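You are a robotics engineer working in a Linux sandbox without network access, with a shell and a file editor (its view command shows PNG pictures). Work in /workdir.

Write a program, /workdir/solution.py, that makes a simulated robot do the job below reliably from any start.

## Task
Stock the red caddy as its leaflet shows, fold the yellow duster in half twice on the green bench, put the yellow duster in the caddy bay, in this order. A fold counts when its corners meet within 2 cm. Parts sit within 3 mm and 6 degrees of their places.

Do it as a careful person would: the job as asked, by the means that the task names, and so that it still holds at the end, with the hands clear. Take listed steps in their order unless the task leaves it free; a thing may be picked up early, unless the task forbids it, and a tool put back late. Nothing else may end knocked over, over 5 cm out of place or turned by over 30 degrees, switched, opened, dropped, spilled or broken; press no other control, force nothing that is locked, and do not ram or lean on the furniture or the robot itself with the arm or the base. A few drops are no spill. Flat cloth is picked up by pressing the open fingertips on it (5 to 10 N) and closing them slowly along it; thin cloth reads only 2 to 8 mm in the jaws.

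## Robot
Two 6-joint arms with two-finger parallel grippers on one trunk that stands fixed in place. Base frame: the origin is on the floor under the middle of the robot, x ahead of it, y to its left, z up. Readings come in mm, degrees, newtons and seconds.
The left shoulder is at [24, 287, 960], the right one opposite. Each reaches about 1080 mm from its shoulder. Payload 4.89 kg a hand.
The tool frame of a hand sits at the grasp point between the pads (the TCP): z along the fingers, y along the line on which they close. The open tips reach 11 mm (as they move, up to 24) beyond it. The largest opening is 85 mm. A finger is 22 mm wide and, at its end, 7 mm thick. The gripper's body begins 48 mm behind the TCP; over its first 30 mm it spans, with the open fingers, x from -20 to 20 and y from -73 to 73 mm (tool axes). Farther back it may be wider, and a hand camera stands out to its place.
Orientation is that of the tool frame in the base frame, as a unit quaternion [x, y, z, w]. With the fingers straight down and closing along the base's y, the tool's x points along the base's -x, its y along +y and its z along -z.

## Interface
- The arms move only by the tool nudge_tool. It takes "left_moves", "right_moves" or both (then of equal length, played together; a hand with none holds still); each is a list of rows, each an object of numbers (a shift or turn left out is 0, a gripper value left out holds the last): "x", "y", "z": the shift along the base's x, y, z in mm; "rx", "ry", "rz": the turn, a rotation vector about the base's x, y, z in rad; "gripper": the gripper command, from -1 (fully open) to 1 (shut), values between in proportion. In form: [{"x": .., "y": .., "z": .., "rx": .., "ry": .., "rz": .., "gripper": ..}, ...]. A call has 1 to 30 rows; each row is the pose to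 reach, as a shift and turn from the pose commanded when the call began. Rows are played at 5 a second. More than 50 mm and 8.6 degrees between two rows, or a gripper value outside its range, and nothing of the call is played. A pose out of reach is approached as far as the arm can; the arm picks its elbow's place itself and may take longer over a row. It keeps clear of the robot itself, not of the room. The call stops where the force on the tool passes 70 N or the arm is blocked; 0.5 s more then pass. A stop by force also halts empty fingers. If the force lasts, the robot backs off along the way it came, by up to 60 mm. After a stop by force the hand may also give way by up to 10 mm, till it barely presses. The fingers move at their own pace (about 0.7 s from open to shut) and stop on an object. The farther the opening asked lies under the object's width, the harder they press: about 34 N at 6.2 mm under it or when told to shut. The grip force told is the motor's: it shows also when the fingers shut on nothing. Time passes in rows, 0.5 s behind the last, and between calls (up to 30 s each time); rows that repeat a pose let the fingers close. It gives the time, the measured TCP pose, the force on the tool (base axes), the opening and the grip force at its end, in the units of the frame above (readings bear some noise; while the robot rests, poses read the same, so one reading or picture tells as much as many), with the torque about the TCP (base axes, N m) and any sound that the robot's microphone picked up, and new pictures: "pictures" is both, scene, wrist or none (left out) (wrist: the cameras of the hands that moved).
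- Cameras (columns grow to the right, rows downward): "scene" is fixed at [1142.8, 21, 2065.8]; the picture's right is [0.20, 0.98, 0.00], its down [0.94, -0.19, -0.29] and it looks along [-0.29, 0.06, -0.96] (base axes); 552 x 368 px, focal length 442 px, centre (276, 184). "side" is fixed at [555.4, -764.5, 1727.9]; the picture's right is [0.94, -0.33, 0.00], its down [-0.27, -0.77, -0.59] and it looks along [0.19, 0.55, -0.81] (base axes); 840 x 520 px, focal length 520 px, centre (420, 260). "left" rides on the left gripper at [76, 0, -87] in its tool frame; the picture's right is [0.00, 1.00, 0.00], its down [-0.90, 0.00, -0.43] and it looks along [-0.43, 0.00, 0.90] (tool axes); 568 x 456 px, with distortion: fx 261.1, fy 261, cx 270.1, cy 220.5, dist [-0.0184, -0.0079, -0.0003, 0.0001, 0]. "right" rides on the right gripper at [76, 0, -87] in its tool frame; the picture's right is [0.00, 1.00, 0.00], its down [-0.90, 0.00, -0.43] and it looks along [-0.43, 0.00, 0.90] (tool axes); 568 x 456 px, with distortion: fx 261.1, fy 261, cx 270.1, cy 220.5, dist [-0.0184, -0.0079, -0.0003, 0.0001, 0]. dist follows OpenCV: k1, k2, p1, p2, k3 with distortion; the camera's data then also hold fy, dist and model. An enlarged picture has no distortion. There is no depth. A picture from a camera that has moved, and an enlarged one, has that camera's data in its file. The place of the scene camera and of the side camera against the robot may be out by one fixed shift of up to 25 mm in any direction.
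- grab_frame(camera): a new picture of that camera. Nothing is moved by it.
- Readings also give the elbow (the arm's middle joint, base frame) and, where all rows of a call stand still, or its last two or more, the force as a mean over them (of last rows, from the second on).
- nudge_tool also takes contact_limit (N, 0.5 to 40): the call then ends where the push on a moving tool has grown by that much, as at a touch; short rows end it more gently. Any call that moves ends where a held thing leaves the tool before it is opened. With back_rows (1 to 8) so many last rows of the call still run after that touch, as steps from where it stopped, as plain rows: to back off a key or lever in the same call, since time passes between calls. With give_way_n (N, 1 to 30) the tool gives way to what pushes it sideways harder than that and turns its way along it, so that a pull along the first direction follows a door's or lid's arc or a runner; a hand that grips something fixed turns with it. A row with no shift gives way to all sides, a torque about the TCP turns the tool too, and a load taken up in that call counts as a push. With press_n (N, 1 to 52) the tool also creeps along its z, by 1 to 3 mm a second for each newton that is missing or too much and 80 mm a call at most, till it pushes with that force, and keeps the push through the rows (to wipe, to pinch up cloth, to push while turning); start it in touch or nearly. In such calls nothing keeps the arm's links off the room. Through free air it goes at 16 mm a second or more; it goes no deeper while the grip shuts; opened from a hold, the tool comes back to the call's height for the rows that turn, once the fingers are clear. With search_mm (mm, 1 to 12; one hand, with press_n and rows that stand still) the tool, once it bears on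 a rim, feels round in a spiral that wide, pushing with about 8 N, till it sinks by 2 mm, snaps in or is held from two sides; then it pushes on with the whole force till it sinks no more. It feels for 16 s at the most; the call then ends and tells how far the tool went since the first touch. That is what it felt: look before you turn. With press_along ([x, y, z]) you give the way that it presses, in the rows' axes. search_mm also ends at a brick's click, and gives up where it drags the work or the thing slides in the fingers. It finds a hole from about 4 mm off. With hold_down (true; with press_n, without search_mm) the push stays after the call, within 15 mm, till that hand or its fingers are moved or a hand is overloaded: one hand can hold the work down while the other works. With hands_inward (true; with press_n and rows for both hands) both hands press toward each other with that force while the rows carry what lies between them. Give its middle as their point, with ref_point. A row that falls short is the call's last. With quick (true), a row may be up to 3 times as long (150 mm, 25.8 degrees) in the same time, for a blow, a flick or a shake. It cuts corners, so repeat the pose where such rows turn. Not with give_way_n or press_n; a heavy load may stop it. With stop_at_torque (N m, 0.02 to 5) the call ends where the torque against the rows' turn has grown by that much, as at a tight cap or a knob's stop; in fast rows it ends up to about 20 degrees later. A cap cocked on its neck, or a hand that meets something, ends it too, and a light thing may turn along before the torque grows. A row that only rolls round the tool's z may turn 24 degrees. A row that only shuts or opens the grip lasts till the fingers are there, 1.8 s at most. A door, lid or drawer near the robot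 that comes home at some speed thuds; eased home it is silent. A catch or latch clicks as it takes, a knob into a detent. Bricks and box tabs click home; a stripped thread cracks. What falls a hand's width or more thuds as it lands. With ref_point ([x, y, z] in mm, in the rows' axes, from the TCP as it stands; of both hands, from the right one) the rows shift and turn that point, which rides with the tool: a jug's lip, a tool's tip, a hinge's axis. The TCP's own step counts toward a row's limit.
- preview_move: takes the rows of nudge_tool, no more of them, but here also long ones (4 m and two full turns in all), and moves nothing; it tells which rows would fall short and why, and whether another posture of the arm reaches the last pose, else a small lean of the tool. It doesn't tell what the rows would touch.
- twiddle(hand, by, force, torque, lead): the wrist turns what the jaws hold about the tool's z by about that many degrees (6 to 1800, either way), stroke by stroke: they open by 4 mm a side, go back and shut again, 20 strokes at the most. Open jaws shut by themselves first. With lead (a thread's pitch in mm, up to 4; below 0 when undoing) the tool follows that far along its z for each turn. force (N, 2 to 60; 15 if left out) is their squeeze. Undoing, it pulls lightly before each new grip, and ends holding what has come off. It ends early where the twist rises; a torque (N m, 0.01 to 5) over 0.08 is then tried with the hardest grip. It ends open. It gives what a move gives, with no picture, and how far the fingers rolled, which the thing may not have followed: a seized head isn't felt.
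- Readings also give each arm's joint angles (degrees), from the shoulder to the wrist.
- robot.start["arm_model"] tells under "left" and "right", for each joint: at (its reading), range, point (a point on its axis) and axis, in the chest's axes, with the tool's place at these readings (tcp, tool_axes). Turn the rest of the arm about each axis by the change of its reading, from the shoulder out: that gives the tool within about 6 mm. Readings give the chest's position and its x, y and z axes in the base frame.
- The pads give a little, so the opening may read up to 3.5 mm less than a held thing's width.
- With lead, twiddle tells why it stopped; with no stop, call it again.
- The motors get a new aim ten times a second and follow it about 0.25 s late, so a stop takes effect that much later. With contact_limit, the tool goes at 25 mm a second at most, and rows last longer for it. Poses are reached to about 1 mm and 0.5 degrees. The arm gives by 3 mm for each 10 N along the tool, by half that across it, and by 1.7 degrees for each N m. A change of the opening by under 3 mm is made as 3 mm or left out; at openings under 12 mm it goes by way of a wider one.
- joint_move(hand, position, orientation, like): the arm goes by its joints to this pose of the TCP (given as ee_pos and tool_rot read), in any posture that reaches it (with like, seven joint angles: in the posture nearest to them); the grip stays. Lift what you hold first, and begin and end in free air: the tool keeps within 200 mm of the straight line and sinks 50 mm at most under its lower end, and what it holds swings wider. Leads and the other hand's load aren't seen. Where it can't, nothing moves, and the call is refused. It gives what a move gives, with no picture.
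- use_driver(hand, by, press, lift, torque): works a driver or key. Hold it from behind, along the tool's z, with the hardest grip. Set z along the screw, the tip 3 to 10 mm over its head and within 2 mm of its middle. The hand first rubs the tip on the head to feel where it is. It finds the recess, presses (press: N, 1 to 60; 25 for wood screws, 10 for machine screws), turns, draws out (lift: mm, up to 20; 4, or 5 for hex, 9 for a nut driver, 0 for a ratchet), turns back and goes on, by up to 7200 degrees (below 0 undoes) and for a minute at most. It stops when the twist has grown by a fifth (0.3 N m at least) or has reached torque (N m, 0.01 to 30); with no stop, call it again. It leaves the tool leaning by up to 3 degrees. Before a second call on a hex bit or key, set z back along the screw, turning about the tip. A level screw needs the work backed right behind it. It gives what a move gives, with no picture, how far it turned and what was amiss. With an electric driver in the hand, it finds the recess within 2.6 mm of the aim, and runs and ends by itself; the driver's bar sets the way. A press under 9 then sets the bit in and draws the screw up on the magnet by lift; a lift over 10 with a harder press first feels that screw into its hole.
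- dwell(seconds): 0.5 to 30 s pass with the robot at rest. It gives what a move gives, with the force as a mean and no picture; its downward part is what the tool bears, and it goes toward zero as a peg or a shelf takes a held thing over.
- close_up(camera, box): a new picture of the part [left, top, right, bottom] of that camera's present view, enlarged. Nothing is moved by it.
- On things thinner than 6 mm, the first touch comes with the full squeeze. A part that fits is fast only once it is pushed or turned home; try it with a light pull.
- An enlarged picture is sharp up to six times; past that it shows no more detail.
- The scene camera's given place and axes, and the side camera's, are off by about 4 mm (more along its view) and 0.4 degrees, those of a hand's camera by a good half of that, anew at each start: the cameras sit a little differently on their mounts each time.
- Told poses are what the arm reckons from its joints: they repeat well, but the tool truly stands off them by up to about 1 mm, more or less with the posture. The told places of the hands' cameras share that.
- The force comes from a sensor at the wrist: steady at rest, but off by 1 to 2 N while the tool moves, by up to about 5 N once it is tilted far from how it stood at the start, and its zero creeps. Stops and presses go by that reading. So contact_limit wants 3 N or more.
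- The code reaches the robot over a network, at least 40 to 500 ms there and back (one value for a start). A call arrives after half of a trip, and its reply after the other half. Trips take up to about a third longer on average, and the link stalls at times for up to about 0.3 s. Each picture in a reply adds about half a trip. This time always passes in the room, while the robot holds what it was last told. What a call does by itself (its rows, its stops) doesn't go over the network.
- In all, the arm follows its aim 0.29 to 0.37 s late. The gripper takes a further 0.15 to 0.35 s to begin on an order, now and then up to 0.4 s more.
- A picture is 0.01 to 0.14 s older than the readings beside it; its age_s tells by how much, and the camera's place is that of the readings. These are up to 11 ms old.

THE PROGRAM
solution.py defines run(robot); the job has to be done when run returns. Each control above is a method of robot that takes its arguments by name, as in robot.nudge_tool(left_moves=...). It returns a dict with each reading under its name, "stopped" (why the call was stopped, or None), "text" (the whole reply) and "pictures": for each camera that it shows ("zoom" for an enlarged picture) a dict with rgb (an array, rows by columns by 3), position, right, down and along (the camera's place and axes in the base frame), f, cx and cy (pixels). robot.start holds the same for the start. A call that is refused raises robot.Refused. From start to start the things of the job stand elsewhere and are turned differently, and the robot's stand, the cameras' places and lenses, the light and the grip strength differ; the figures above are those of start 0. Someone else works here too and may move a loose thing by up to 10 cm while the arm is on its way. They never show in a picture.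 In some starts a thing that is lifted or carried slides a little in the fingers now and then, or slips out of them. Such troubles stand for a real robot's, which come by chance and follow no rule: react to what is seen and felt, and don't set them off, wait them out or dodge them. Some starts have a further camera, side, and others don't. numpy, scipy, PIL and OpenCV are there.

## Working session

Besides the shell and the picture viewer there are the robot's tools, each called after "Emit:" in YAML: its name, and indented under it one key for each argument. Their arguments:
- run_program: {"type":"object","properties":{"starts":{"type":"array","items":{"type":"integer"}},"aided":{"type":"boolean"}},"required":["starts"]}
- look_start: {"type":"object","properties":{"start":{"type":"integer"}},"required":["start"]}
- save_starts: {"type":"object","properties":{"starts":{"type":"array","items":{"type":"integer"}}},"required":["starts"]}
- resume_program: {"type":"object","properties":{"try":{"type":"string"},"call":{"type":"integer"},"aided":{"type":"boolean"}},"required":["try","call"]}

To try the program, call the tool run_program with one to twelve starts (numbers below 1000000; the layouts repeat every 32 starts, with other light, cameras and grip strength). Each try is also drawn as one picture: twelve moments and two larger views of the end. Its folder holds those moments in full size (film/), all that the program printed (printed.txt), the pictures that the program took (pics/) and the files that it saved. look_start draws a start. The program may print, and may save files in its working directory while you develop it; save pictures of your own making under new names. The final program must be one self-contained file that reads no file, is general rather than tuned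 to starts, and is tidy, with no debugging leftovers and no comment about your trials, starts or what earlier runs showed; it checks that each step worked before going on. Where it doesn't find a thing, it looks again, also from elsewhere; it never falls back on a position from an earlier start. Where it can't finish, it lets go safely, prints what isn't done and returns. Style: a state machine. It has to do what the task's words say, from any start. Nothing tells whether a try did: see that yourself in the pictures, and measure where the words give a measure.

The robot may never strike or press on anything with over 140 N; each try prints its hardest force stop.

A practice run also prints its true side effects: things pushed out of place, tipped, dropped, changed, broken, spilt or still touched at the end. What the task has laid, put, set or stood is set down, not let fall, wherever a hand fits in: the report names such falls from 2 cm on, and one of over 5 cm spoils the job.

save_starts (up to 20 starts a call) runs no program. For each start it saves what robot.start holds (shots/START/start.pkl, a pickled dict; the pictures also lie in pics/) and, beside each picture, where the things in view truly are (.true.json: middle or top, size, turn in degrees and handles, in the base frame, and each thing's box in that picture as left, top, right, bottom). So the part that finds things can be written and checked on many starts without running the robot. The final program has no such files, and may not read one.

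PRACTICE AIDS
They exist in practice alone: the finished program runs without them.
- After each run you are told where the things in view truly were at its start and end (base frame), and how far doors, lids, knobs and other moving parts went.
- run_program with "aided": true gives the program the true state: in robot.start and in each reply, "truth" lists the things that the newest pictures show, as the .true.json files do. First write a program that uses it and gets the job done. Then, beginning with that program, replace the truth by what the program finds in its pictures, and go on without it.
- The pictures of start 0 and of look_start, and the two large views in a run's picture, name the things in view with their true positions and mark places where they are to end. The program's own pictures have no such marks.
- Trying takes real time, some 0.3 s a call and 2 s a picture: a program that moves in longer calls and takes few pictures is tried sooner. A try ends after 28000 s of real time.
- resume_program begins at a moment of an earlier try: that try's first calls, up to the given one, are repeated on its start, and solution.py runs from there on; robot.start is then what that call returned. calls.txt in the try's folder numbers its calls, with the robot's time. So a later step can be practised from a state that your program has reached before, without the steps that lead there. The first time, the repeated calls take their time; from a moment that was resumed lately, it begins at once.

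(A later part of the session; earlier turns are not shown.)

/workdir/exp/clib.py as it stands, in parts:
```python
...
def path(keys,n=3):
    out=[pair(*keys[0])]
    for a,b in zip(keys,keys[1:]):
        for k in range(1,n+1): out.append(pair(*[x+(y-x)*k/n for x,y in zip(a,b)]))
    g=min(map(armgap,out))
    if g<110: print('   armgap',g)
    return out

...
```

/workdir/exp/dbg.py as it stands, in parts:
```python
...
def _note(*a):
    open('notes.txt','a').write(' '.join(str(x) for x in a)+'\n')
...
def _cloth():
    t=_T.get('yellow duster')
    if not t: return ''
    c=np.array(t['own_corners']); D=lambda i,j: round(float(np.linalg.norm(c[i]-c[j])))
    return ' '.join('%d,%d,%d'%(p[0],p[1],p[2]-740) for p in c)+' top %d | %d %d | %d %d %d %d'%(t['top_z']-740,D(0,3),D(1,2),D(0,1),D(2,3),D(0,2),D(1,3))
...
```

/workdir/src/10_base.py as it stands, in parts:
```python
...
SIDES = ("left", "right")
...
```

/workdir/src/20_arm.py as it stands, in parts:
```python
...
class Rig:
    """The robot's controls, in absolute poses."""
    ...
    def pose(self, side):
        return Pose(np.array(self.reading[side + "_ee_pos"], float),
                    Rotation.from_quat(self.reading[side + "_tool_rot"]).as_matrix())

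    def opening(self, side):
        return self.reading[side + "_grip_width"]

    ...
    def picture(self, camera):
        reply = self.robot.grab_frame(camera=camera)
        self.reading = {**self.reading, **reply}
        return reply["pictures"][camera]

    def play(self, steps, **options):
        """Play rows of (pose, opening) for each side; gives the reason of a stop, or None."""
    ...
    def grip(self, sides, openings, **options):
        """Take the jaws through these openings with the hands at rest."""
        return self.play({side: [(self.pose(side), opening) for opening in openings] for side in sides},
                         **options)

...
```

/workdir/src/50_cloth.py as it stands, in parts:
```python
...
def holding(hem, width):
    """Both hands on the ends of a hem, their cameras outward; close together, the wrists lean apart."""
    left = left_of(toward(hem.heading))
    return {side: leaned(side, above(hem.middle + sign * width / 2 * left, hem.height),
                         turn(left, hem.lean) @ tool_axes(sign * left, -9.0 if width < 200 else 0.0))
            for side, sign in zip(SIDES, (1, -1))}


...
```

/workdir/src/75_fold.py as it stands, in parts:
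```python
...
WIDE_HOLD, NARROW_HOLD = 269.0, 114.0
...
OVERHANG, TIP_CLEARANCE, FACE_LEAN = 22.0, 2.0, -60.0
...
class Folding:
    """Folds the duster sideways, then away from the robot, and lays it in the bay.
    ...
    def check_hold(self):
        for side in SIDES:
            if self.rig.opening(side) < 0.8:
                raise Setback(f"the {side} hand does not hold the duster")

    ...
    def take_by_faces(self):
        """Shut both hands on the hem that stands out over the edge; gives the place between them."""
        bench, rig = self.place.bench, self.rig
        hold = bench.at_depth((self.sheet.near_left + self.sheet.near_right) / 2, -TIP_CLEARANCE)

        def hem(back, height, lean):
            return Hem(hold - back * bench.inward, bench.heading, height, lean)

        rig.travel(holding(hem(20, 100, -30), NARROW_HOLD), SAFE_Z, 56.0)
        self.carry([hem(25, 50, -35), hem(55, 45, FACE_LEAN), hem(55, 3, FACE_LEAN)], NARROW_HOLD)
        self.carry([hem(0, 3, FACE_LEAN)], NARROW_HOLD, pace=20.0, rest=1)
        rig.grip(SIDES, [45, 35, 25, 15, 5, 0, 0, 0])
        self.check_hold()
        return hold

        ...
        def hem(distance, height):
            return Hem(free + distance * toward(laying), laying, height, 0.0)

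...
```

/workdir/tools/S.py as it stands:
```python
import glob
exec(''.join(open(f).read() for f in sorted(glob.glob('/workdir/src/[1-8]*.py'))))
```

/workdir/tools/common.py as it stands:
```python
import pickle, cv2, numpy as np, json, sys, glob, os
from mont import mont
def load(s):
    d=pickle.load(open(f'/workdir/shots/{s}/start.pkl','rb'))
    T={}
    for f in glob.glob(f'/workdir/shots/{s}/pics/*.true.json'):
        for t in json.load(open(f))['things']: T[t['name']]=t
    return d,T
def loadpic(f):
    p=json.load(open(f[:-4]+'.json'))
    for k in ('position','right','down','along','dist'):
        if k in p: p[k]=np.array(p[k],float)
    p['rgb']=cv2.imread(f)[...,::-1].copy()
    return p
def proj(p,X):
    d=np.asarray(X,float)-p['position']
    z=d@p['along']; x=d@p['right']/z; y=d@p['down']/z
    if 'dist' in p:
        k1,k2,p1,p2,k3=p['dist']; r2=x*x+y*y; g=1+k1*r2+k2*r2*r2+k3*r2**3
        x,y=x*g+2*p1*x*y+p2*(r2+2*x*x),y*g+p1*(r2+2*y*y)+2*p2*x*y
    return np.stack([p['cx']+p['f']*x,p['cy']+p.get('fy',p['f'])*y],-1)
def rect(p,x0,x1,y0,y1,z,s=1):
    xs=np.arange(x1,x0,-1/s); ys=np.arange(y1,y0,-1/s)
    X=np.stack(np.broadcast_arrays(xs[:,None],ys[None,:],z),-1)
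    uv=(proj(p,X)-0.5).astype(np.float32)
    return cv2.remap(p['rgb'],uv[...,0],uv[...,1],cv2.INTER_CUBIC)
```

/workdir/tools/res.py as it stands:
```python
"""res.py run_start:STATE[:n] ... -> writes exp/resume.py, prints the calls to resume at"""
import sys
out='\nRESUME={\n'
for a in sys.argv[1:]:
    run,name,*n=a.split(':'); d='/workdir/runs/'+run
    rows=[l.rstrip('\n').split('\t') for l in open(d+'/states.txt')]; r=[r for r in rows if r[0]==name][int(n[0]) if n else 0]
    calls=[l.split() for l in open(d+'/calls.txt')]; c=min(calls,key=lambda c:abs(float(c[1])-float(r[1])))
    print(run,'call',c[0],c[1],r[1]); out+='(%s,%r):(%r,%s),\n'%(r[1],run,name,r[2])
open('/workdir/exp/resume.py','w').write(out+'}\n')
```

View /tmp/a.png

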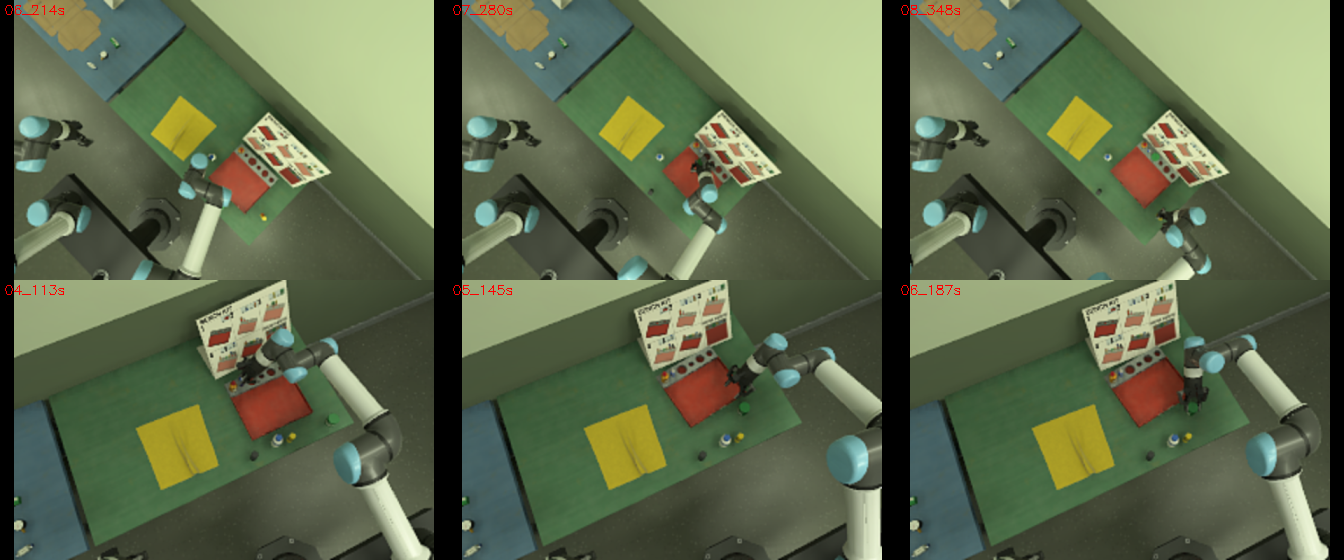

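```bash
cd /workdir && cat > exp/watch.py <<'E'

def hook(S,stocking,folding,place):
    carry=Folding.carry; grip=Rig.grip
    def snap(tag):
        place.rig.picture('left'); _note('    snap',tag,_cloth(),[place.rig.opening(s) for s in SIDES],place.rig.pose('left').pos+24*place.rig.pose('left').rot[:,2]-[0,0,740])
    def c(self,*a,**k):
        carry(self,*a,**k)
        if _S['state']=='STOW': snap('carry')
    def g(self,*a,**k):
        r=grip(self,*a,**k)
        if _S['state']=='STOW': snap('grip')
        return r
    Folding.carry=c; Rig.grip=g
E
python3 tools/res.py 035_start2:STOW 035_start7:STOW 035_start20:STOW 035_start14:STOW; ./mk exp/resume.py exp/watch.py exp/dbg.py
```

```text
035_start2 call 178 407.4 407.4
035_start7 call 175 419.6 419.6
035_start20 call 214 533.1 533.1
035_start14 call 180 401.1 401.1
```

Emit:
resume_program:
  try: "035_start2"
  call: 178
  aided: true

```text
start 2: the program ran to its end; ended at 460 s after 22 calls; force stops 0; side effects: none; picture: runs/036_start2/film.png
truly, at the start (base frame, mm): oil dropper middle [720.0, -308.0, 791.0], turned -61.0 degrees; thread locker middle [712.0, -116.0, 775.0], turned -91.0 degrees; grease pot middle [701.0, -195.0, 767.0], turned 133.0 degrees; sealant stick middle [733.0, -504.0, 777.0], turned 154.0 degrees; leak tester middle [870.0, -1.0, 787.0], turned -119.0 degrees; graphite puffer middle [718.0, -50.0, 778.0], turned 112.0 degrees; yellow duster middle [850.0, 214.0, 742.0], its own corners [[687.0, 328.0, 741.0], [719.0, 71.0, 741.0], [1013.0, 85.0, 741.0], [978.0, 378.0, 741.0]], 94% lying open; green bench top [996.0, 60.0, 740.0], turned -90.0 degrees; caddy bay top [874.0, -240.0, 744.0], turned -90.0 degrees
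truly, at the end (base frame, mm): oil dropper middle [1014.0, -117.0, 795.0], turned 148.0 degrees; thread locker middle [1014.0, -161.0, 779.0], turned -75.0 degrees; grease pot middle [1016.0, -211.0, 771.0], turned -3.0 degrees; sealant stick middle [1015.0, -262.0, 781.0], turned -78.0 degrees; leak tester middle [1015.0, -313.0, 791.0], turned -92.0 degrees; graphite puffer middle [1015.0, -364.0, 782.0], turned -16.0 degrees; yellow duster middle [868.0, -195.0, 751.0], its own corners [[807.0, -125.0, 752.0], [801.0, -126.0, 767.0], [802.0, -127.0, 769.0], [815.0, -130.0, 745.0]], 26% lying open; green bench top [996.0, 60.0, 740.0], turned -90.0 degrees; caddy bay top [873.0, -240.0, 744.0], turned -90.0 degrees
The job is done.
```

```bash
cd /workdir && grep snap runs/036_start2/notes.txt | cut -c1-170; python3 - <<'E'
import cv2,glob
f=sorted(glob.glob('/workdir/runs/036_start2/pics/*_left.png')); print(f)
im=[cv2.imread(x)[130:400,120:430] for x in f[-10:]]
while len(im)<10: im.append(im[0]*0)
cv2.imwrite('/tmp/a.png',cv2.vconcat([cv2.hconcat(im[:5]),cv2.hconcat(im[5:])]))
E
```

```text
    snap carry 629,209,-10 625,209,4 625,209,5 631,210,-11 top 13 | 2 1 | 15 17 16 16 [56.4, 56.4] [590.9 196.2   3.3]
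    snap carry 629,209,-10 625,209,4 625,209,5 631,210,-11 top 13 | 2 1 | 15 17 16 16 [56.0, 56.4] [646.5 196.6   3.2]
    snap grip 642,207,4 624,205,18 626,206,18 648,209,1 top 19 | 7 2 | 23 28 21 30 [6.8, 6.0] [645.5 196.    3.9]
    snap carry 930,-126,146 918,-128,165 920,-127,165 934,-125,142 top 166 | 6 2 | 23 27 21 28 [6.4, 4.8] [ 933.  -137.5  145. ]
    snap carry 827,-126,25 815,-128,44 818,-127,44 832,-126,21 top 45 | 6 3 | 23 27 21 29 [6.4, 4.8] [ 830.3 -137.7   23.9]
    snap grip 822,-127,22 809,-129,43 810,-128,44 826,-129,13 top 44 | 10 2 | 25 35 25 34 [19.6, 19.6] [ 830.1 -137.8   23.8]
    snap carry 807,-125,12 801,-126,27 802,-127,29 815,-130,5 top 29 | 12 2 | 16 27 18 26 [19.6, 19.6] [ 802.8 -136.9   44.1]
    snap carry 807,-125,12 801,-126,27 802,-127,29 815,-130,5 top 29 | 12 2 | 16 27 18 26 [19.6, 19.6] [ 803.1 -137.8  170.5]
['/workdir/runs/036_start2/pics/217_left.png', '/workdir/runs/036_start2/pics/219_left.png', '/workdir/runs/036_start2/pics/222_left.png', '/workdir/runs/036_start2/pics/225_left.png', '/workdir/runs/036_start2/pics/227_left.png', '/workdir/runs/036_start2/pics/229_left.png', '/workdir/runs/036_start2/pics/231_left.png', '/workdir/runs/036_start2/pics/233_left.png', '/workdir/runs/036_start2/pics/237_left.png']
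```

View /tmp/a.png

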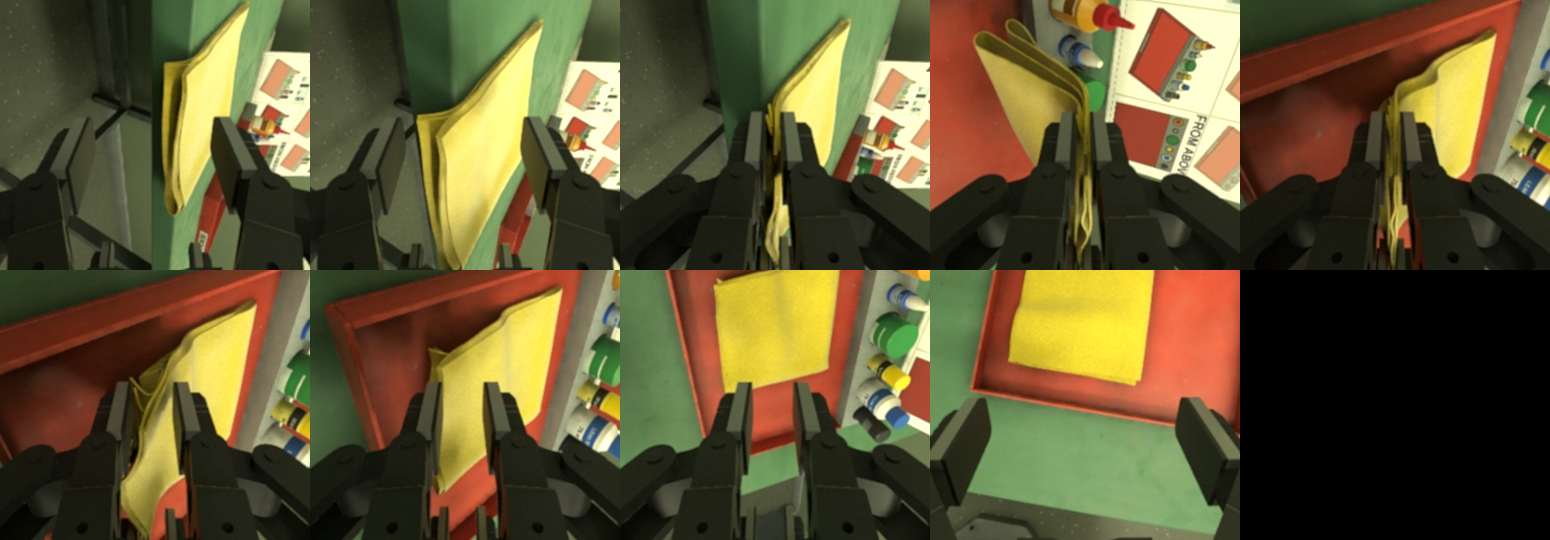

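```bash
cd /workdir && python3 - <<'E'
p='src/75_fold.py'; s=open(p).read()
old=s[s.index("        self.carry([hem(0, 3, FACE_LEAN)], NARROW_HOLD, pace=20.0, rest=1)"):s.index("        self.check_hold()\n        return hold")]
new='''        # The hands draw back as they shut, so that the lower fingers rise straight and lift the hem.
        openings = [56, 48, 40, 32, 24, 16, 8, 0, 0, 0, 0]
        backs = [-14, -14, -14, -12, -10, -8, -6, -4, -2, 0, 0]
        self.carry([hem(backs[0], 3, FACE_LEAN)], NARROW_HOLD, pace=20.0, rest=1)
        rig.play({side: [(holding(hem(back, 3, FACE_LEAN), NARROW_HOLD)[side], opening)
                         for back, opening in zip(backs, openings)] for side in SIDES})
        _note('    snap',rig.picture('left') and _cloth(),[rig.opening(s) for s in SIDES],rig.reading['left_force'],rig.reading['right_force'])
'''
s=s.replace(old,new).replace("backs = [-14, -14, -14, -12, -10, -8, -6, -4, -2, 0, 0]","backs = [-14, -12, -10, -8, -6, -4, -2, 0, 0, 0, 0]")
open(p,'w').write(s)
E
./mk exp/resume.py exp/watch.py exp/dbg.py
```

```text
(no output)
```

Emit:
resume_program:
  try: "035_start2"
  call: 178
  aided: true

```text
start 2: the program ran to its end; ended at 456 s after 22 calls; force stops 0; side effects: none; picture: runs/037_start2/film.png
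truly, at the start (base frame, mm): oil dropper middle [720.0, -308.0, 791.0], turned -61.0 degrees; thread locker middle [712.0, -116.0, 775.0], turned -91.0 degrees; grease pot middle [701.0, -195.0, 767.0], turned 133.0 degrees; sealant stick middle [733.0, -504.0, 777.0], turned 154.0 degrees; leak tester middle [870.0, -1.0, 787.0], turned -119.0 degrees; graphite puffer middle [718.0, -50.0, 778.0], turned 112.0 degrees; yellow duster middle [850.0, 214.0, 742.0], its own corners [[687.0, 328.0, 741.0], [719.0, 71.0, 741.0], [1013.0, 85.0, 741.0], [978.0, 378.0, 741.0]], 94% lying open; green bench top [996.0, 60.0, 740.0], turned -90.0 degrees; caddy bay top [874.0, -240.0, 744.0], turned -90.0 degrees
truly, at the end (base frame, mm): oil dropper middle [1014.0, -117.0, 795.0], turned 148.0 degrees; thread locker middle [1014.0, -161.0, 779.0], turned -75.0 degrees; grease pot middle [1016.0, -211.0, 771.0], turned -3.0 degrees; sealant stick middle [1015.0, -262.0, 781.0], turned -78.0 degrees; leak tester middle [1015.0, -313.0, 791.0], turned -92.0 degrees; graphite puffer middle [1015.0, -364.0, 782.0], turned -16.0 degrees; yellow duster middle [865.0, -195.0, 749.0], its own corners [[800.0, -122.0, 746.0], [800.0, -122.0, 753.0], [798.0, -125.0, 754.0], [787.0, -130.0, 746.0]], 27% lying open; green bench top [996.0, 60.0, 740.0], turned -90.0 degrees; caddy bay top [873.0, -240.0, 744.0], turned -90.0 degrees
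The job is done.
```

```bash
cd /workdir && grep -E "snap|stop|!!" runs/037_start2/notes.txt | cut -c1-170
```

```text
    snap carry 629,209,-10 625,209,4 625,209,5 631,210,-11 top 13 | 2 1 | 15 17 16 16 [56.4, 56.4] [590.9 196.2   3.3]
    snap carry 629,209,-10 625,209,4 625,209,6 631,210,-10 top 13 | 2 2 | 15 17 16 15 [56.0, 56.4] [660.3 196.    3.2]
    snap 629,208,6 623,208,22 623,207,24 632,209,5 top 25 | 3 2 | 17 21 19 19 [13.7, 6.0] [0.0, -1.4, 1.5] [0.6, -0.1, 4.2]
    snap carry 918,-126,154 915,-126,167 918,-127,173 920,-125,152 top 173 | 3 7 | 13 21 19 16 [13.7, 4.8] [ 932.4 -137.9  145.5]
    snap carry 816,-125,34 812,-126,46 816,-127,52 818,-125,31 top 52 | 4 7 | 13 21 18 16 [13.7, 4.8] [ 830.  -137.7   24.5]
    snap grip 810,-125,36 813,-125,41 812,-127,44 817,-127,29 top 44 | 10 4 | 6 16 8 13 [20.0, 19.6] [ 830.2 -137.7   24.7]
    snap carry 800,-122,6 800,-122,13 798,-125,15 787,-130,6 top 23 | 15 4 | 7 15 10 17 [20.0, 19.6] [ 802.7 -137.2   43.5]
    snap carry 800,-122,6 800,-122,13 798,-125,14 787,-130,6 top 23 | 15 4 | 7 14 9 17 [20.0, 19.6] [ 803.1 -137.3  170. ]
```

```bash
cd /workdir && python3 - <<'E'
import cv2,glob
f=sorted(glob.glob('/workdir/runs/037_start2/pics/*_left.png'))
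im=[cv2.resize(cv2.imread(x)[180:400,180:360],None,fx=2,fy=2) for x in f[-8:-4]]
cv2.imwrite('/tmp/a.png',cv2.hconcat(im))
E
```

```text
(no output)
```

View /tmp/a.png

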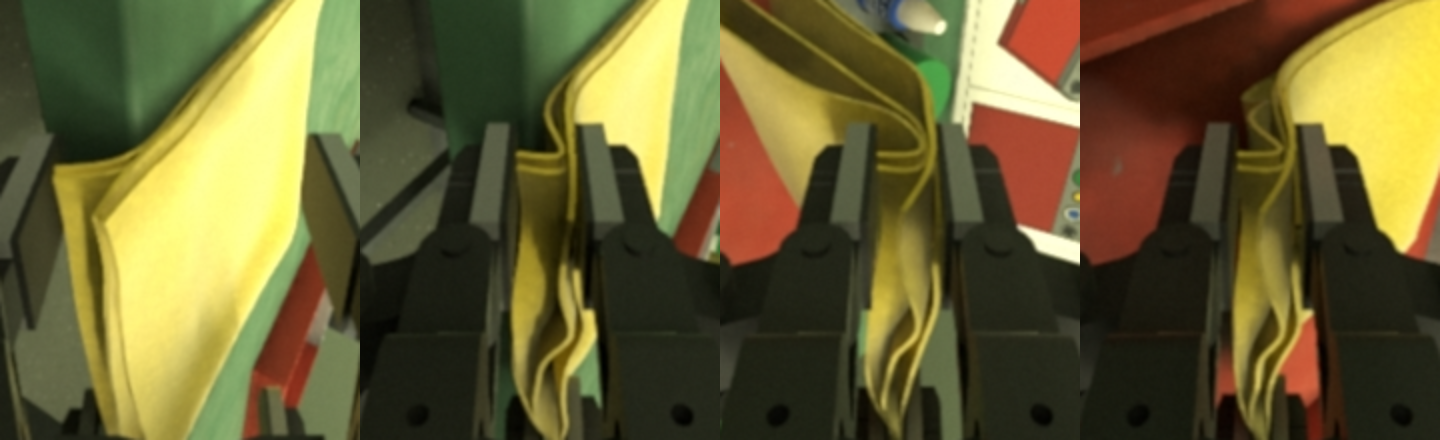

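```bash
cd /workdir && python3 - <<'E'
import glob,re,numpy as np
rows=[]
for d in sorted(glob.glob('runs/03[45]*')):
    g=None
    for l in open(d+'/notes.txt'):
        m=re.search(r' (GRASP|CARRY) (\w+).*tilt (\S+).* F (\[.*\])',l)
        if m:
            F=np.array(eval(m.group(4)))
            if m.group(1)=='GRASP': g=F
            elif g is not None: rows.append((round(np.linalg.norm(F-g),1),d[5:],m.group(2),m.group(3),(F-g).round(1).tolist()))
rows.sort(reverse=True); print(len(rows)); [print(r) for r in rows[:14]]
print([r[0] for r in rows if r[3]!='0'])
E
grep -h SURVEY runs/03[45]*/notes.txt | grep -o "bench [0-9.]* [-0-9.]*" | awk '{printf "%.1f/%s ",$2,$3}'
```

```text
154
(np.float64(17.6), '035_start21', 'oil', '90', [0.3, -1.6, -17.5])
(np.float64(11.4), '034_start5', 'oil', '0', [-10.0, 4.6, 3.0])
(np.float64(9.0), '035_start18', 'greas', '0', [-8.6, 2.6, -0.8])
(np.float64(8.6), '034_start5', 'oil', '98', [-4.6, -0.2, 7.3])
(np.float64(8.6), '034_start5', 'oil', '90', [-4.2, 1.1, 7.4])
(np.float64(6.6), '034_start5', 'leak', '0', [1.9, -0.4, -6.3])
(np.float64(6.0), '034_start5', 'greas', '0', [1.7, -0.2, -5.8])
(np.float64(5.9), '034_start1', 'threa', '90', [-3.3, -3.9, -3.0])
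(np.float64(5.7), '034_start5', 'oil', '0', [1.8, -0.3, -5.4])
(np.float64(5.6), '034_start5', 'oil', '0', [1.9, -1.2, -5.1])
(np.float64(5.0), '034_start5', 'seala', '0', [1.4, -1.0, -4.7])
(np.float64(4.9), '035_start15', 'oil', '0', [0.3, -1.5, 4.7])
(np.float64(4.9), '034_start9', 'leak', '0', [2.9, 3.4, -2.1])
(np.float64(4.9), '034_start16', 'greas', '0', [-0.4, 0.3, -4.9])
[np.float64(17.6), np.float64(8.6), np.float64(8.6), np.float64(5.9), np.float64(1.8), np.float64(1.4), np.float64(1.4), np.float64(1.2), np.float64(0.8), np.float64(0.7)]
598.0/-0.0 599.1/-0.1 598.0/-0.0 595.0/-0.0 596.0/-0.0 597.0/0.0 597.0/-0.0 597.4/-0.1 647.0/0.0 596.0/0.0 597.0/0.0 597.0/-0.0 596.0/0.0 597.0/-0.0 598.0/0.0 596.0/0.0 647.0/-0.0 648.0/0.0 597.0/-0.0 598.0/-0.0 596.0/0.0 596.0/0.0 
```

```bash
cd /workdir && grep -E "oil|!!|stop" runs/034_start5/notes.txt | cut -c1-175 | sed 's/axis \[0.0, 0.0, 1.0\]/UP/' | head -48; echo; grep -E "oil|!!|stop" runs/035_start21/notes.txt | cut -c1-175 | sed 's/axis \[0.0, 0.0, 1.0\]/UP/' | head -30
```

```text
  49  54s 9 SURVEY caddy [ 822.5 -140.     0.1] bench 596.0 0.0 mounts [ 1.9 -2.1 -1.8 -0.2  0.   0.1] [2.  1.  4.7 0.1 0.1 0. ] gre 2.0 lea 2.9 oil 1.8 gra 1.5 sea 1.0 thr 1.
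  60   9s 10 HOVER oil d err [-1.7  0.6  0. ] tilt 0 UP right (30, 48, 6.0, 20.0) score 14.3
  71   7s 11 GRASP oil d err [-1.7  0.6  0. ] tilt 0 UP w 33.2 off [-209.4 -375.1   -3.4] F [-1.3, 0.6, 3.7]
  80   9s 11 CARRY oil d err [-1.7  0.6  0. ] tilt 0 UP w 33.2 off [ 0.2  0.3 35.1] F [1.3, 0.6, 2.6]
  83   3s 11 LOWER oil d err [-1.7  0.6  0. ] tilt 0 UP w 33.2 off [ 0.2 -0.7  1.5] F [1.7, -0.3, -2.6]
  86   4s 12 RELEASE oil d err [ 3.5  5.3 11.8] tilt 90 UP
    label oil dropper 1.0
 283  22s 34 SEARCH_NEARBY oil d err [-1.1  0.   0.5] tilt 98 axis [-0.88, 0.47, -0.05]
 293   6s 35 HOVER oil d err [-3.8  2.   0.5] tilt 98 axis [-0.87, 0.5, -0.05] right (44, 44, 21.0, 20.0) score -3.2
 302   6s 36 GRASP oil d err [-3.8  2.   0.5] tilt 98 axis [-0.87, 0.5, -0.05] w 33.6 off [277.  211.4  -5.4] F [2.8, 0.1, -3.1]
 311   9s 36 CARRY oil d err [-3.8  2.   0.5] tilt 98 axis [-0.87, 0.5, -0.05] w 33.6 off [ 0.1  0.  40.1] F [-1.8, -0.1, 4.2]
 314   3s 36 LOWER oil d err [-3.8  2.   0.5] tilt 98 axis [-0.87, 0.5, -0.05] w 33.6 off [0.1 0.2 4.6] F [-1.9, 0.9, 6.6]
 317   2s 36 RELEASE oil d err [-302.3 -207.3   12. ] tilt 98 UP
 320   2s 37 HOVER oil d err [-0.8  0.4  0. ] tilt 0 UP right (30, 52, 6.0, 20.0) score 5.3
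 330   7s 38 GRASP oil d err [-0.8  0.4  0. ] tilt 0 UP w 33.6 off [-297.6 -200.3   -3.8] F [-1.2, -0.1, 4.2]
    stop 334.9 [] row 23 (right hand): the held thing left the tool; the commanded pose is now th
  !! Setback stopped in row 23 (right hand): the held thing left the tool; the commanded pose is now the measured one
 335   5s 38 CARRY oil d err [-0.8  0.4  0. ] tilt 0 UP w 20.9 off [-1.4 -0.6 35.7] F [0.6, -0.4, -1.2]
 338   2s 38 LET_GO oil d err [-0.8  0.4  0. ] tilt 0 UP w 46.1 off [-1.1 -0.4 99.6] F [0.0, -0.7, -1.7]
    label oil dropper 1.0
 361  22s 41 SEARCH_NEARBY oil d err [-0.8  0.5 -0.2] tilt 0 UP
 369   5s 42 HOVER oil d err [-0.3  0.7 -0.2] tilt 0 UP right (30, 52, 6.0, 20.0) score 4.9
 379   9s 43 GRASP oil d err [-0.3  0.7 -0.2] tilt 0 UP w 34.0 off [-59.7 -23.4  -0.3] F [1.3, -0.5, -2.0]
 385   7s 43 CARRY oil d err [-0.3  0.7 -0.2] tilt 0 UP w 33.6 off [-0.2  0.8 34.7] F [-8.7, 4.1, 1.0]
    stop 394.7 ['press_n', 'press_along', 'search_mm'] row 3 (right hand): it sank and bears again, or is held from two sides; the com
 395  13s 43 LOWER oil d err [-0.3  0.7 -0.2] tilt 0 UP w 33.6 off [-0.9  7.6 -1.2] F [0.5, -0.2, -0.1]
 398   4s 44 RELEASE oil d err [ 0.5  0.3 14.8] tilt 99 UP
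    label oil dropper 1.0
  !! caddy now [ 823.9 -140.    -0.2]
 449  24s 51 SEARCH_NEARBY oil d err [-0.6  0.9  0.7] tilt 99 axis [0.44, 0.88, -0.16]
 467  11s 52 HOVER oil d err [0.3 0.8 0.7] tilt 99 axis [0.45, 0.88, -0.16] left (90, 40.800000000000004, 21.0, 10.0) score -8.3
 476   7s 53 GRASP oil d err [0.3 0.8 0.7] tilt 99 axis [0.45, 0.88, -0.16] w 33.6 off [158.3  58.2  18.6] F [-0.6, 0.0, -1.1]
 485  10s 53 CARRY oil d err [0.3 0.8 0.7] tilt 99 axis [0.45, 0.88, -0.16] w 33.6 off [-0.7 -0.3 35.4] F [-1.7, 0.2, -0.8]
 488   3s 53 LOWER oil d err [0.3 0.8 0.7] tilt 99 axis [0.45, 0.88, -0.16] w 33.6 off [0.3 0.4 1.5] F [-1.7, 0.2, 0.0]
 491   2s 53 RELEASE oil d err [-178.9  -53.9  -19.2] tilt 99 axis [-0.87, 0.5, 0.0]
 505  13s 54 HOVER oil d err [-0.3  0.4 -0.2] tilt 90 axis [-0.86, 0.51, 0.0] right (44, 40.800000000000004, 16.0, 20.0) score 8.2
 512   8s 55 GRASP oil d err [-0.3  0.4 -0.2] tilt 90 axis [-0.86, 0.51, 0.0] w 33.6 off [112.8 147.4 -20.5] F [2.5, 0.2, -2.9]
 517   8s 55 CARRY oil d err [-0.3  0.4 -0.2] tilt 90 axis [-0.86, 0.51, 0.0] w 33.6 off [-0.2  0.1 44.9] F [-1.7, 1.3, 4.5]
 521   6s 55 LOWER oil d err [-0.3  0.4 -0.2] tilt 90 axis [-0.86, 0.51, 0.0] w 33.6 off [0.3 0.  0.1] F [-1.6, 1.3, 5.8]
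 524   3s 55 RELEASE oil d err [-125.4 -147.6   30. ] tilt 90 UP
 526   3s 56 HOVER oil d err [-1.4 -0.5  0. ] tilt 0 UP right (30, 52, 6.0, 20.0) score 5.2
 537   8s 57 GRASP oil d err [-1.4 -0.5  0. ] tilt 0 UP w 33.6 off [-303.2 -200.5   -4.3] F [-1.0, 0.4, 4.0]
 546   9s 57 CARRY oil d err [-1.4 -0.5  0. ] tilt 0 UP w 33.6 off [ 0.8  0.4 35.3] F [0.9, -0.8, -1.1]
 549   5s 57 LOWER oil d err [-1.4 -0.5  0. ] tilt 0 UP w 33.6 off [-0.2 -0.2 -0.6] F [1.0, -0.6, -0.2]
 552   5s 58 RELEASE oil d err [ 0.4  0.6 -0.2] tilt 0 UP

  50  46s 9 SURVEY caddy [ 823.7 -290.1    0. ] bench 598.0 -0.0 mounts [-0.6  0.1  2.8 -0.   0.2  0. ] [ 0.6 -0.1 -1.4  0.1  0.2  0.1] gre 0.8 lea 0.5 oil 1.4 gra 0.6 sea 0.6
  61   7s 10 HOVER oil d err [-1.2  0.5  0. ] tilt 0 UP right (30, 48, 6.0, 20.0) score 14.2
  68   4s 11 GRASP oil d err [-1.2  0.5  0. ] tilt 0 UP w 34.0 off [-239.  -352.8   -3.7] F [0.6, -0.4, -0.1]
    stop 74.4 [] row 26 (right hand): the held thing left the tool; the commanded pose is now th
  !! Setback stopped in row 26 (right hand): the held thing left the tool; the commanded pose is now the measured one
  74   4s 11 CARRY oil d err [-1.2  0.5  0. ] tilt 0 UP w 0.0 off [-27.5 -40.9  34.1] F [-0.1, 0.3, 0.3]
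  78   2s 11 LET_GO oil d err [-1.2  0.5  0. ] tilt 0 UP w 45.5 off [-27.8 -41.1 104.1] F [-0.5, 0.2, -0.2]
  95  16s 14 SEARCH_NEARBY oil d err [ -19.2 -152.5   30. ] tilt 90 UP
 129  37s 19 SEARCH_BENCH oil d
    label oil dropper 1.0
 158  22s 22 SEARCH_NEARBY oil d err [-7.4 36.5  5.1] tilt 90 axis [-0.2, 0.97, 0.14]
 190  35s 26 HOVER oil d err [-5.7 42.8  5.1] tilt 90 axis [-0.23, 0.96, 0.13] right (58, 44, 16.0, 20.0) score 6.9
 204  16s 27 GRASP oil d err [-5.7 42.8  5.1] tilt 90 axis [-0.23, 0.96, 0.13] w 33.7 off [66.5 52.  -6.3] F [1.1, 1.1, 15.6]
 210  14s 27 CARRY oil d err [-5.7 42.8  5.1] tilt 90 axis [-0.23, 0.96, 0.13] w 33.7 off [ 0.1  0.3 45. ] F [1.4, -0.5, -1.9]
    stop 216.5 ['press_n', 'press_along', 'search_mm'] row 3 (right hand): it sank and bears again, or is held from two sides; the com
  !! Setback the oil dropper did not go down to its place
 216   9s 27 LOWER oil d err [-5.7 42.8  5.1] tilt 90 axis [-0.23, 0.96, 0.13] w 33.3 off [-2.3 -0.1 13.8] F [0.6, -0.3, -0.9]
    stop 220.1 ['contact_limit'] row 7 (right hand): the force on the tool changed by as much as was asked; the 
 224   9s 27 LET_GO oil d err [-5.7 42.8  5.1] tilt 90 axis [-0.23, 0.96, 0.13] w 45.9 off [-13.2   2.3 105. ] F [1.2, -0.6, -1.0]
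    label oil dropper 1.0
 242  19s 30 SEARCH_NEARBY oil d err [ 0.  -0.6  0.9] tilt 81 axis [0.98, -0.12, 0.17]
 257  19s 31 HOVER oil d err [-0.  -0.3  0.9] tilt 81 axis [0.98, -0.12, 0.17] right (44, 40.800000000000004, 16.0, 20.0) score 8.7
 266  11s 32 GRASP oil d err [-0.  -0.3  0.9] tilt 81 axis [0.98, -0.12, 0.17] w 34.0 off [  4.2  -2.8 -16.4] F [0.8, -0.9, -0.5]
 277  10s 32 CARRY oil d err [-0.  -0.3  0.9] tilt 81 axis [0.98, -0.12, 0.17] w 34.0 off [ 0.1  0.1 39.8] F [0.7, -1.3, -1.1]
 280   3s 32 LOWER oil d err [-0.  -0.3  0.9] tilt 81 axis [0.98, -0.12, 0.17] w 34.0 off [0.1 0.4 1.8] F [0.8, -0.6, 1.2]
 283   3s 32 RELEASE oil d err [-16.3   0.8  27. ] tilt 81 UP
 286   3s 33 HOVER oil d err [-0.1  1.   0. ] tilt 0 UP right (30, 48, 6.0, 20.0) score 13.9
 297   8s 34 GRASP oil d err [-0.1  1.   0. ] tilt 0 UP w 34.0 off [-301.6 -203.7   -3.5] F [0.7, -0.6, 0.1]
 306  10s 34 CARRY oil d err [-0.1  1.   0. ] tilt 0 UP w 34.0 off [-0.3  0.5 34.7] F [-0.6, 0.2, 0.0]
 309   3s 34 LOWER oil d err [-0.1  1.   0. ] tilt 0 UP w 34.0 off [-0.3 -0.2  0.8] F [-0.2, 1.2, 1.7]
```

```bash
cd /workdir && cat src/45_bottles.py; sed -n 1,75p src/40_view.py
```

```text
# ---------------------------------------------------------------- finding the bottles

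def band_colour(bottle, height):
    return next(colour for _, top, colour in bottle.bands if height <= top)


def outline(bottle, feet, axes, eye):
    """For many stands at once, pieces of the bottle's outline: points, normals, lengths, colour."""
    offset = eye - feet
    along = (offset * axes).sum(axis=1, keepdims=True)
    out = offset - along * axes + 1e-6
    away = np.linalg.norm(out, axis=1, keepdims=True)
    frame = np.stack([out / away, np.cross(axes, out / away), axes], axis=1)
    sight = np.hypot(away, along)
    profile = np.array([(0, 0), *bottle.profile, (0, bottle_height(bottle))], float)
    faces = unit(np.diff(profile, axis=0)[:, ::-1] * [1, -1])

    def placed(radial, axial, angles):
        local = np.broadcast_arrays(radial * np.cos(angles), radial * np.sin(angles), axial)
        return np.stack(local, axis=-1) @ frame

    for (radius, height), below, over in zip(profile[1:], faces, faces[1:]):
        if below[0] * over[1] - below[1] * over[0] > 0:
            angles = np.radians(np.arange(9.0, 360.0, 18.0))[None]
            lower, upper = (face[0] * (away * np.cos(angles) - radius) + face[1] * (along - height)
                            for face in (below, over))
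            normal = unit(np.abs(upper)[..., None] * below + np.abs(lower)[..., None] * over)
            length = 0.314 * radius * np.sqrt(1 - (away / sight * np.sin(angles)) ** 2) * (lower * upper < 0)
            yield (feet[:, None] + placed(radius, height, angles), placed(normal[..., 0], normal[..., 1], angles),
                   length, band_colour(bottle, height))
    for (r0, h0), (r1, h1), face in zip(profile, profile[1:], faces):
        if h1 - h0 > 4:
            count = int((h1 - h0) / 7) + 1
            shares = np.repeat((np.arange(count) + 0.5) / count, 2)[None]
            cosine = (r0 - face[1] * (along - h0) / face[0]) / away
            angles = np.arccos(cosine.clip(-1, 1)) * np.tile([1, -1], count)
            length = (h1 - h0) / count * away / sight * (np.abs(cosine) < 1) * np.ones_like(shares)
            yield (feet[:, None] + placed(r0 + shares * (r1 - r0), h0 + shares * (h1 - h0), angles),
                   placed(face[0], face[1], angles), length, band_colour(bottle, h1))


def match(bottle, feet, axes, views, slack):
    """How well each stand fits the views, 0 to 1: the right colour inside an edge, all around."""
    total, length = 0.0, 0.0
    for view in views:
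        width = max(slack, 1.1 * np.linalg.norm(view.eye - feet.mean(axis=0)) / view.focal[0])
        for points, normals, lengths, colour in outline(bottle, feet, axes, view.eye):
            inner, outer, deep = (view.project(points + step * normals) for step in (-width, width, -width - 1.5))
            inside, outside = sample(view.rgb, inner), sample(view.rgb, outer)
            step = np.linalg.norm(inside - outside, axis=2) / (np.linalg.norm(inside + outside, axis=2) + 40)
            own = sample(view.likeness[colour], deep)
            fit = own * (1 - 0.6 * sample(view.likeness[colour], outer)) * step / (step + 0.07)
            lengths = lengths * sample(view.free, inner) * sample(view.free, outer)
            total, length = total + (fit * lengths).sum(axis=1), length + lengths.sum(axis=1)
    return total / np.maximum(length, 3.5 * bottle_radius(bottle) * len(views) ** 0.5)


def refine(bottle, stand, views, shifts, turns=(), rounds=(5.0, 3.0, 1.8, 1.0, 0.6, 0.35, 0.2)):
    """The best stand near this one, shifted along and turned about the given axes, and its match."""
    half = bottle_height(bottle) / 2
    basis = np.array([(*shift, 0, 0, 0) for shift in shifts] + [(0, 0, 0, *(axis / half)) for axis in turns])
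    count = 20 * len(basis) ** 2
    chance = np.random.default_rng(0)
    centre, axis = stand.foot + half * stand.axis, stand.axis
    for spread in rounds:
        moves = np.vstack([np.zeros(6), spread * chance.normal(size=(count, len(basis))) @ basis])
        centres, axes = centre + moves[:, :3], unit(axis + np.cross(moves[:, 3:], axis))
        best = np.argsort(-match(bottle, centres - half * axes, axes, views, 0.8 * spread))[:len(basis) + 1]
        centre, axis = centres[best].mean(axis=0), unit(axes[best].mean(axis=0))
    stand = Stand(centre - half * axis, axis)
    return stand, float(match(bottle, stand.foot[None], axis[None], views, 1.2)[0])


def best_places(bottle, centres, axes, views, count):
    """The stands that match best among these, no two of them alike."""
    feet = centres - bottle_height(bottle) / 2 * axes
    scores = np.concatenate([match(bottle, feet[k:k + 2000], axes[k:k + 2000], views, 4.0)
                             for k in range(0, len(feet), 2000)])
    chosen = []
    for _ in range(count):
        k = scores.argmax()
        chosen.append(Stand(feet[k], axes[k]))
        scores[(np.linalg.norm(centres - centres[k], axis=1) < 14) & (axes @ axes[k] > 0.85)] = -1
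    return chosen


def coloured(bottle, views, centres, most):
    """The indices of the places that look most like the bottle."""
    colours = {colour for _, _, colour in bottle.bands}
    spots = centres[:, None] + 0.5 * bottle_radius(bottle) * np.vstack([np.eye(3), -np.eye(3)])
    looks = sum(mean_colour(views, colour, spots) for colour in colours - {"red"}).mean(axis=1)
    return np.argsort(-looks)[:min(most, max((looks > 0.15).sum(), 1))]


def find_standing(bottle, views, caddy, places):
    """The bottle standing upright at one of the places or near it, and its match."""
    half = bottle_height(bottle) / 2
    centres = np.column_stack([places[:, :2], caddy.ground(places) + half])
    centres = centres[coloured(bottle, views, centres, 5000)]
    stands = best_places(bottle, centres, np.tile(UP, (len(centres), 1)), views, 3)
    return max((refine(bottle, stand, views, np.eye(3)[:2]) for stand in stands), key=lambda found: found[1])


def find_fallen(bottle, views, caddy, places):
    """The bottle lying or leaning at one of the places or near it, and its match."""
    half, radius = bottle_height(bottle) / 2, bottle.profile[0][0]
    centres, axes = [], []
    for tilt in (25, 50, 70, 90):
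        sin, cos = np.sin(np.radians(tilt)), np.cos(np.radians(tilt))
        spots = np.column_stack([places[:, :2], np.full(len(places), BENCH_Z + 3 + half * cos + radius * sin)])
        if tilt < 90:
            spots = spots[caddy.covers(spots, half)]
        if len(spots):
            spots = spots[coloured(bottle, views, spots, 250)]
            for heading in range(0, 360, 18):
                centres.append(spots)
                axes.append(np.tile(sin * toward(heading) + cos * UP, (len(spots), 1)))
    stands = best_places(bottle, np.vstack(centres), np.vstack(axes), views, 5)
    rounds = (5.0, 4.0, 3.0, 2.0, 1.3, 0.8, 0.5, 0.3)
    stand, score = max((refine(bottle, stand, views, np.eye(3), across(stand.axis), rounds) for stand in stands),
                       key=lambda found: found[1])
    middle = middle_of(bottle, stand)
    resting = caddy.ground(middle) + radius
    if abs(stand.axis[2]) > 0.2 or abs(middle[2] - resting) > 5:
        return stand, score
    flat = Stand(np.append(middle[:2], resting) - half * level(stand.axis), level(stand.axis))
    return max((stand, score - 0.03), refine(bottle, flat, views, np.eye(3)[:2], [UP]), key=lambda found: found[1])


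def label_sense(bottle, stand, views):
    """Above zero if the label's band is seen where this stand has it, below zero if at the other end."""
    if bottle.name not in LABEL_BANDS:
        return 1.0
    low, high, shade = LABEL_BANDS[bottle.name]
    first, second = across(stand.axis)
    angles = np.radians(np.arange(0.0, 360.0, 10.0))
    ring = np.outer(np.cos(angles), first) + np.outer(np.sin(angles), second)
    heights = np.linspace(low, high, 5)
    bands = [stand.foot + band[:, None, None] * stand.axis + bottle.profile[0][0] * ring
             for band in (heights, bottle_height(bottle) - heights)]
    total, weight = 0.0, 1e-6
    for view in views:
        facing = [((unit(view.eye - band) * ring).sum(axis=2) - 0.3).clip(min=0) * view.shows(band) for band in bands]
        light = [np.log(sample(view.rgb, view.project(band))[..., 0] + 1) for band in bands]
        total += (np.minimum(*facing) * (light[0] - light[1])).sum()
        weight += np.minimum(*facing).sum()
    return shade * total / weight


def turned_over(bottle, stand):
    return Stand(stand.foot + bottle_height(bottle) * stand.axis, -stand.axis)


def seat_match(bottle, views, caddy):
    """How far from its hole the part of a bottle that stands out of the rack is seen, and its match."""
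    sunk = HOLE_RIM_HEIGHT - FLOOR_HEIGHT
    part = bottle._replace(profile=tuple((radius, max(height - sunk, 0.0)) for radius, height in bottle.profile),
                           bands=tuple((low - sunk, top - sunk, colour) for low, top, colour in bottle.bands))
    stand, score = refine(part, Stand(caddy.seat(bottle) + sunk * UP, UP), views, np.eye(3)[:2])
    return span(stand.foot, caddy.seat(bottle)), score


def around(point, radius, step=5.0):
    """Places on the bench around a point."""
    offsets = np.arange(-radius, radius + 0.1, step)
    places = grid(offsets, offsets, [0.0])
    return above(point, 0.0) + places[np.linalg.norm(places, axis=1) <= radius]
# ---------------------------------------------------------------- pictures

# A colour is a stretch between two points in (red / green, blue / green), as logarithms and
# against the bench's green in the same picture, and the width of that stretch.
COLOURS = {
    "bench": ((-0.04, -0.03), (0.05, 0.03), 0.08),
    "green": ((-0.28, -0.18), (-0.70, -0.50), 0.08),
    "grey": ((0.27, 0.17), (0.35, 0.27), 0.10),
    "yellow": ((0.40, -0.45), (0.50, -1.80), 0.10),
    "orange": ((0.66, -0.30), (0.82, -1.40), 0.10),
    "red": ((1.00, 0.05), (1.90, 0.45), 0.16),
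    "blue": ((-0.50, 0.95), (0.00, 0.72), 0.15),
}
BENCH_GREEN = np.log([92.0, 132.0, 84.0])


def sample(image, pixels):
    """The image's values at these pixels; zero outside it."""
    flat = pixels.reshape(-1, 2).astype(np.float32)
    rows = np.pad(flat, ((0, -len(flat) % 1024), (0, 0))).reshape(-1, 1024, 2)
    values = cv2.remap(image, rows, None, cv2.INTER_LINEAR)
    return values.reshape((-1,) + image.shape[2:])[:len(flat)].reshape(pixels.shape[:-1] + image.shape[2:])


class View:
    """A picture with its camera, its colours and the part of it that the hand leaves free."""

    def __init__(self, picture, hand=None, opening=0.0, mount=np.zeros(6)):
        self.told = Pose(np.array(picture["position"], float),
                         np.column_stack([unit(picture[axis]) for axis in ("right", "down", "along")]))
        self.focal = np.array([picture["f"], picture.get("fy", picture["f"])], float)
        self.centre = np.array([picture["cx"], picture["cy"]], float) - 0.5
        self.lens = tuple(picture.get("dist", (0.0,) * 5))
        self.remount(mount)
        self.rgb = cv2.GaussianBlur(np.asarray(picture["rgb"], np.float32), (0, 0), 0.7) + 4
        self.greenness = self.rgb[..., 1] - self.rgb[..., 0]
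        self.likeness = self.sort_colours()
        self.free = np.ones(self.rgb.shape[:2], np.float32)
        self.free[:2] = self.free[-2:] = self.free[:, :2] = self.free[:, -2:] = 0
        if hand is not None:
            self.hide(hand, opening)

    def remount(self, mount):
        """Correct the camera's place by a shift and a turn in its own axes."""
        self.eye = self.told.pos + self.told.rot @ mount[:3]
        self.axes = self.told.rot @ Rotation.from_rotvec(np.radians(mount[3:])).as_matrix()

    def sort_colours(self):
        logs = np.log(self.rgb)
        red, green, blue = logs.transpose(2, 0, 1)
        bench = (green - red > 0.25) & (green - red < 0.58) & (green - blue > 0.3) & (green > 4.2)
        logs -= np.median(logs[bench], axis=0) if bench.mean() > 0.02 else BENCH_GREEN
        tint = logs[..., [0, 2]] - logs[..., [1]]
        weights = {}
        for name, (a, b, width) in COLOURS.items():
            a, b = np.float32(a), np.float32(b)
            share = np.clip((tint - a) @ (b - a) / ((b - a) @ (b - a)), 0, 1)
            weights[name] = (1 + ((tint - a - share[..., None] * (b - a)) ** 2).sum(axis=2) / width ** 2) ** -2
        total = sum(weights.values()) + 1e-3
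        likeness = {name: weight / total for name, weight in weights.items()}
        light = logs.max(axis=2)
        likeness["black"] = np.maximum(likeness["grey"] * np.clip((0.45 - light) / 0.5, 0, 1),
                                       np.clip((-0.55 - light) / 0.35, 0, 1))
        likeness["white"] = likeness["grey"] * np.clip((light + 0.3) / 0.4, 0, 1)
        return likeness

    def hide(self, hand, opening):
        for corners in box_corners(hand_boxes(opening)):
            local = (hand.pos + corners @ hand.rot.T - self.eye) @ self.axes
            if local[:, 2].min() > 8:
                pixels = self.centre + self.focal * local[:, :2] / local[:, 2:]
                cv2.fillConvexPoly(self.free, cv2.convexHull(np.round(pixels).astype(np.int32)), 0)
        self.free = cv2.erode(self.free, np.ones((5, 5)))

    def project(self, points):
```

```bash
cd /workdir && cat tools/ds.py | head -40; python3 - <<'E'
import sys; sys.path.insert(0,'tools')
import glob,json
L=json.load(open('runs/035_start21/log.json'))
for i,l in enumerate(L[9:28],9):
    print(i,l['tag'],l['clock'],[(t['centre'],t.get('tilt')) for t in l['truth'] or [] if t['name']=='oil dropper'])
E
```

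```text
from S import *
from common import *
import collections,time
np.set_printoptions(precision=2,suppress=True,linewidth=200)
class Shot:
    def __init__(s,start,l,f,T): s.start,s.l,s.f,s.T,s.tag=start,l,f,T,l['tag']; s.side=s.tag.split()[0]
    def view(s):
        p=loadpic(s.f)
        if s.side not in SIDES: return View(p)
        P=s.l['pose'][s.side]; return View(p,Pose(np.array(P[0]),np.array(P[1])),P[2],np.array(s.l['mounts'][s.side]))
def dataset(run,key=''):
    for d in sorted(glob.glob(f'/workdir/runs/{run}' + ('' if 'start' in run else '_start*')),key=lambda d:int(d.split('start')[-1])):
        if not os.path.exists(d+'/log.json'): continue
        L=json.load(open(d+'/log.json')); fs=[f for f in sorted(glob.glob(d+'/pics/*.png')) if not os.path.basename(f).startswith('000')][-(len(L)-1):]
        T={t['name']:t for t in L[0]['truth']}
        for l,f in zip(L[1:],fs):
            T=dict(T); T.update({t['name']:t for t in l['truth'] or []})
            if key in l['tag']: yield Shot(int(d.split('start')[-1]),l,f,T)
def caddy_of(s):
    l=[l for l in open(os.path.dirname(s.f)+'/../notes.txt') if 'SURVEY caddy' in l]
    return Caddy(*map(float,l[-1].split('[')[1].split(']')[0].split())) if l else Caddy(*s.T['caddy bay']['top'][:2],0)
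9 right HOVER 60.8 [([721.0, -518.0, 791.0], 0)]
10 right GRASP 65.5 [([721.0, -518.0, 791.0], 0)]
11 right SEARCH_NEARBY 80.7 [([739.0, -365.0, 761.0], 90)]
12 right SEARCH_NEARBY 91.4 [([739.0, -365.0, 761.0], 90)]
13 right SEARCH_NEARBY 94.9 [([739.0, -365.0, 761.0], 90)]
14 right SEARCH_BENCH 105.6 [([739.0, -365.0, 761.0], 90)]
15 right SEARCH_BENCH 112.1 [([739.0, -365.0, 761.0], 90)]
16 right SEARCH_BENCH 115.2 [([739.0, -365.0, 761.0], 90)]
17 right SEARCH_BENCH 120.7 [([739.0, -365.0, 761.0], 90)]
18 left SEARCH_BENCH 129.0 [([739.0, -365.0, 761.0], 90)]
19 right SEARCH_NEARBY 144.2 [([739.0, -365.0, 761.0], 90)]
20 right SEARCH_NEARBY 154.5 [([739.0, -365.0, 761.0], 90)]
21 right SEARCH_NEARBY 158.4 [([739.0, -365.0, 761.0], 90)]
22 right HOVER 172.0 [([739.0, -365.0, 761.0], 90)]
23 right HOVER 178.0 [([739.0, -365.0, 761.0], 90)]
24 right HOVER 183.9 [([739.0, -365.0, 761.0], 90)]
25 right HOVER 190.4 [([739.0, -365.0, 761.0], 90)]
26 right GRASP 193.4 [([739.0, -365.0, 761.0], 90)]
27 right SEARCH_NEARBY 227.8 [([675.0, -371.0, 764.0], 81)]
```

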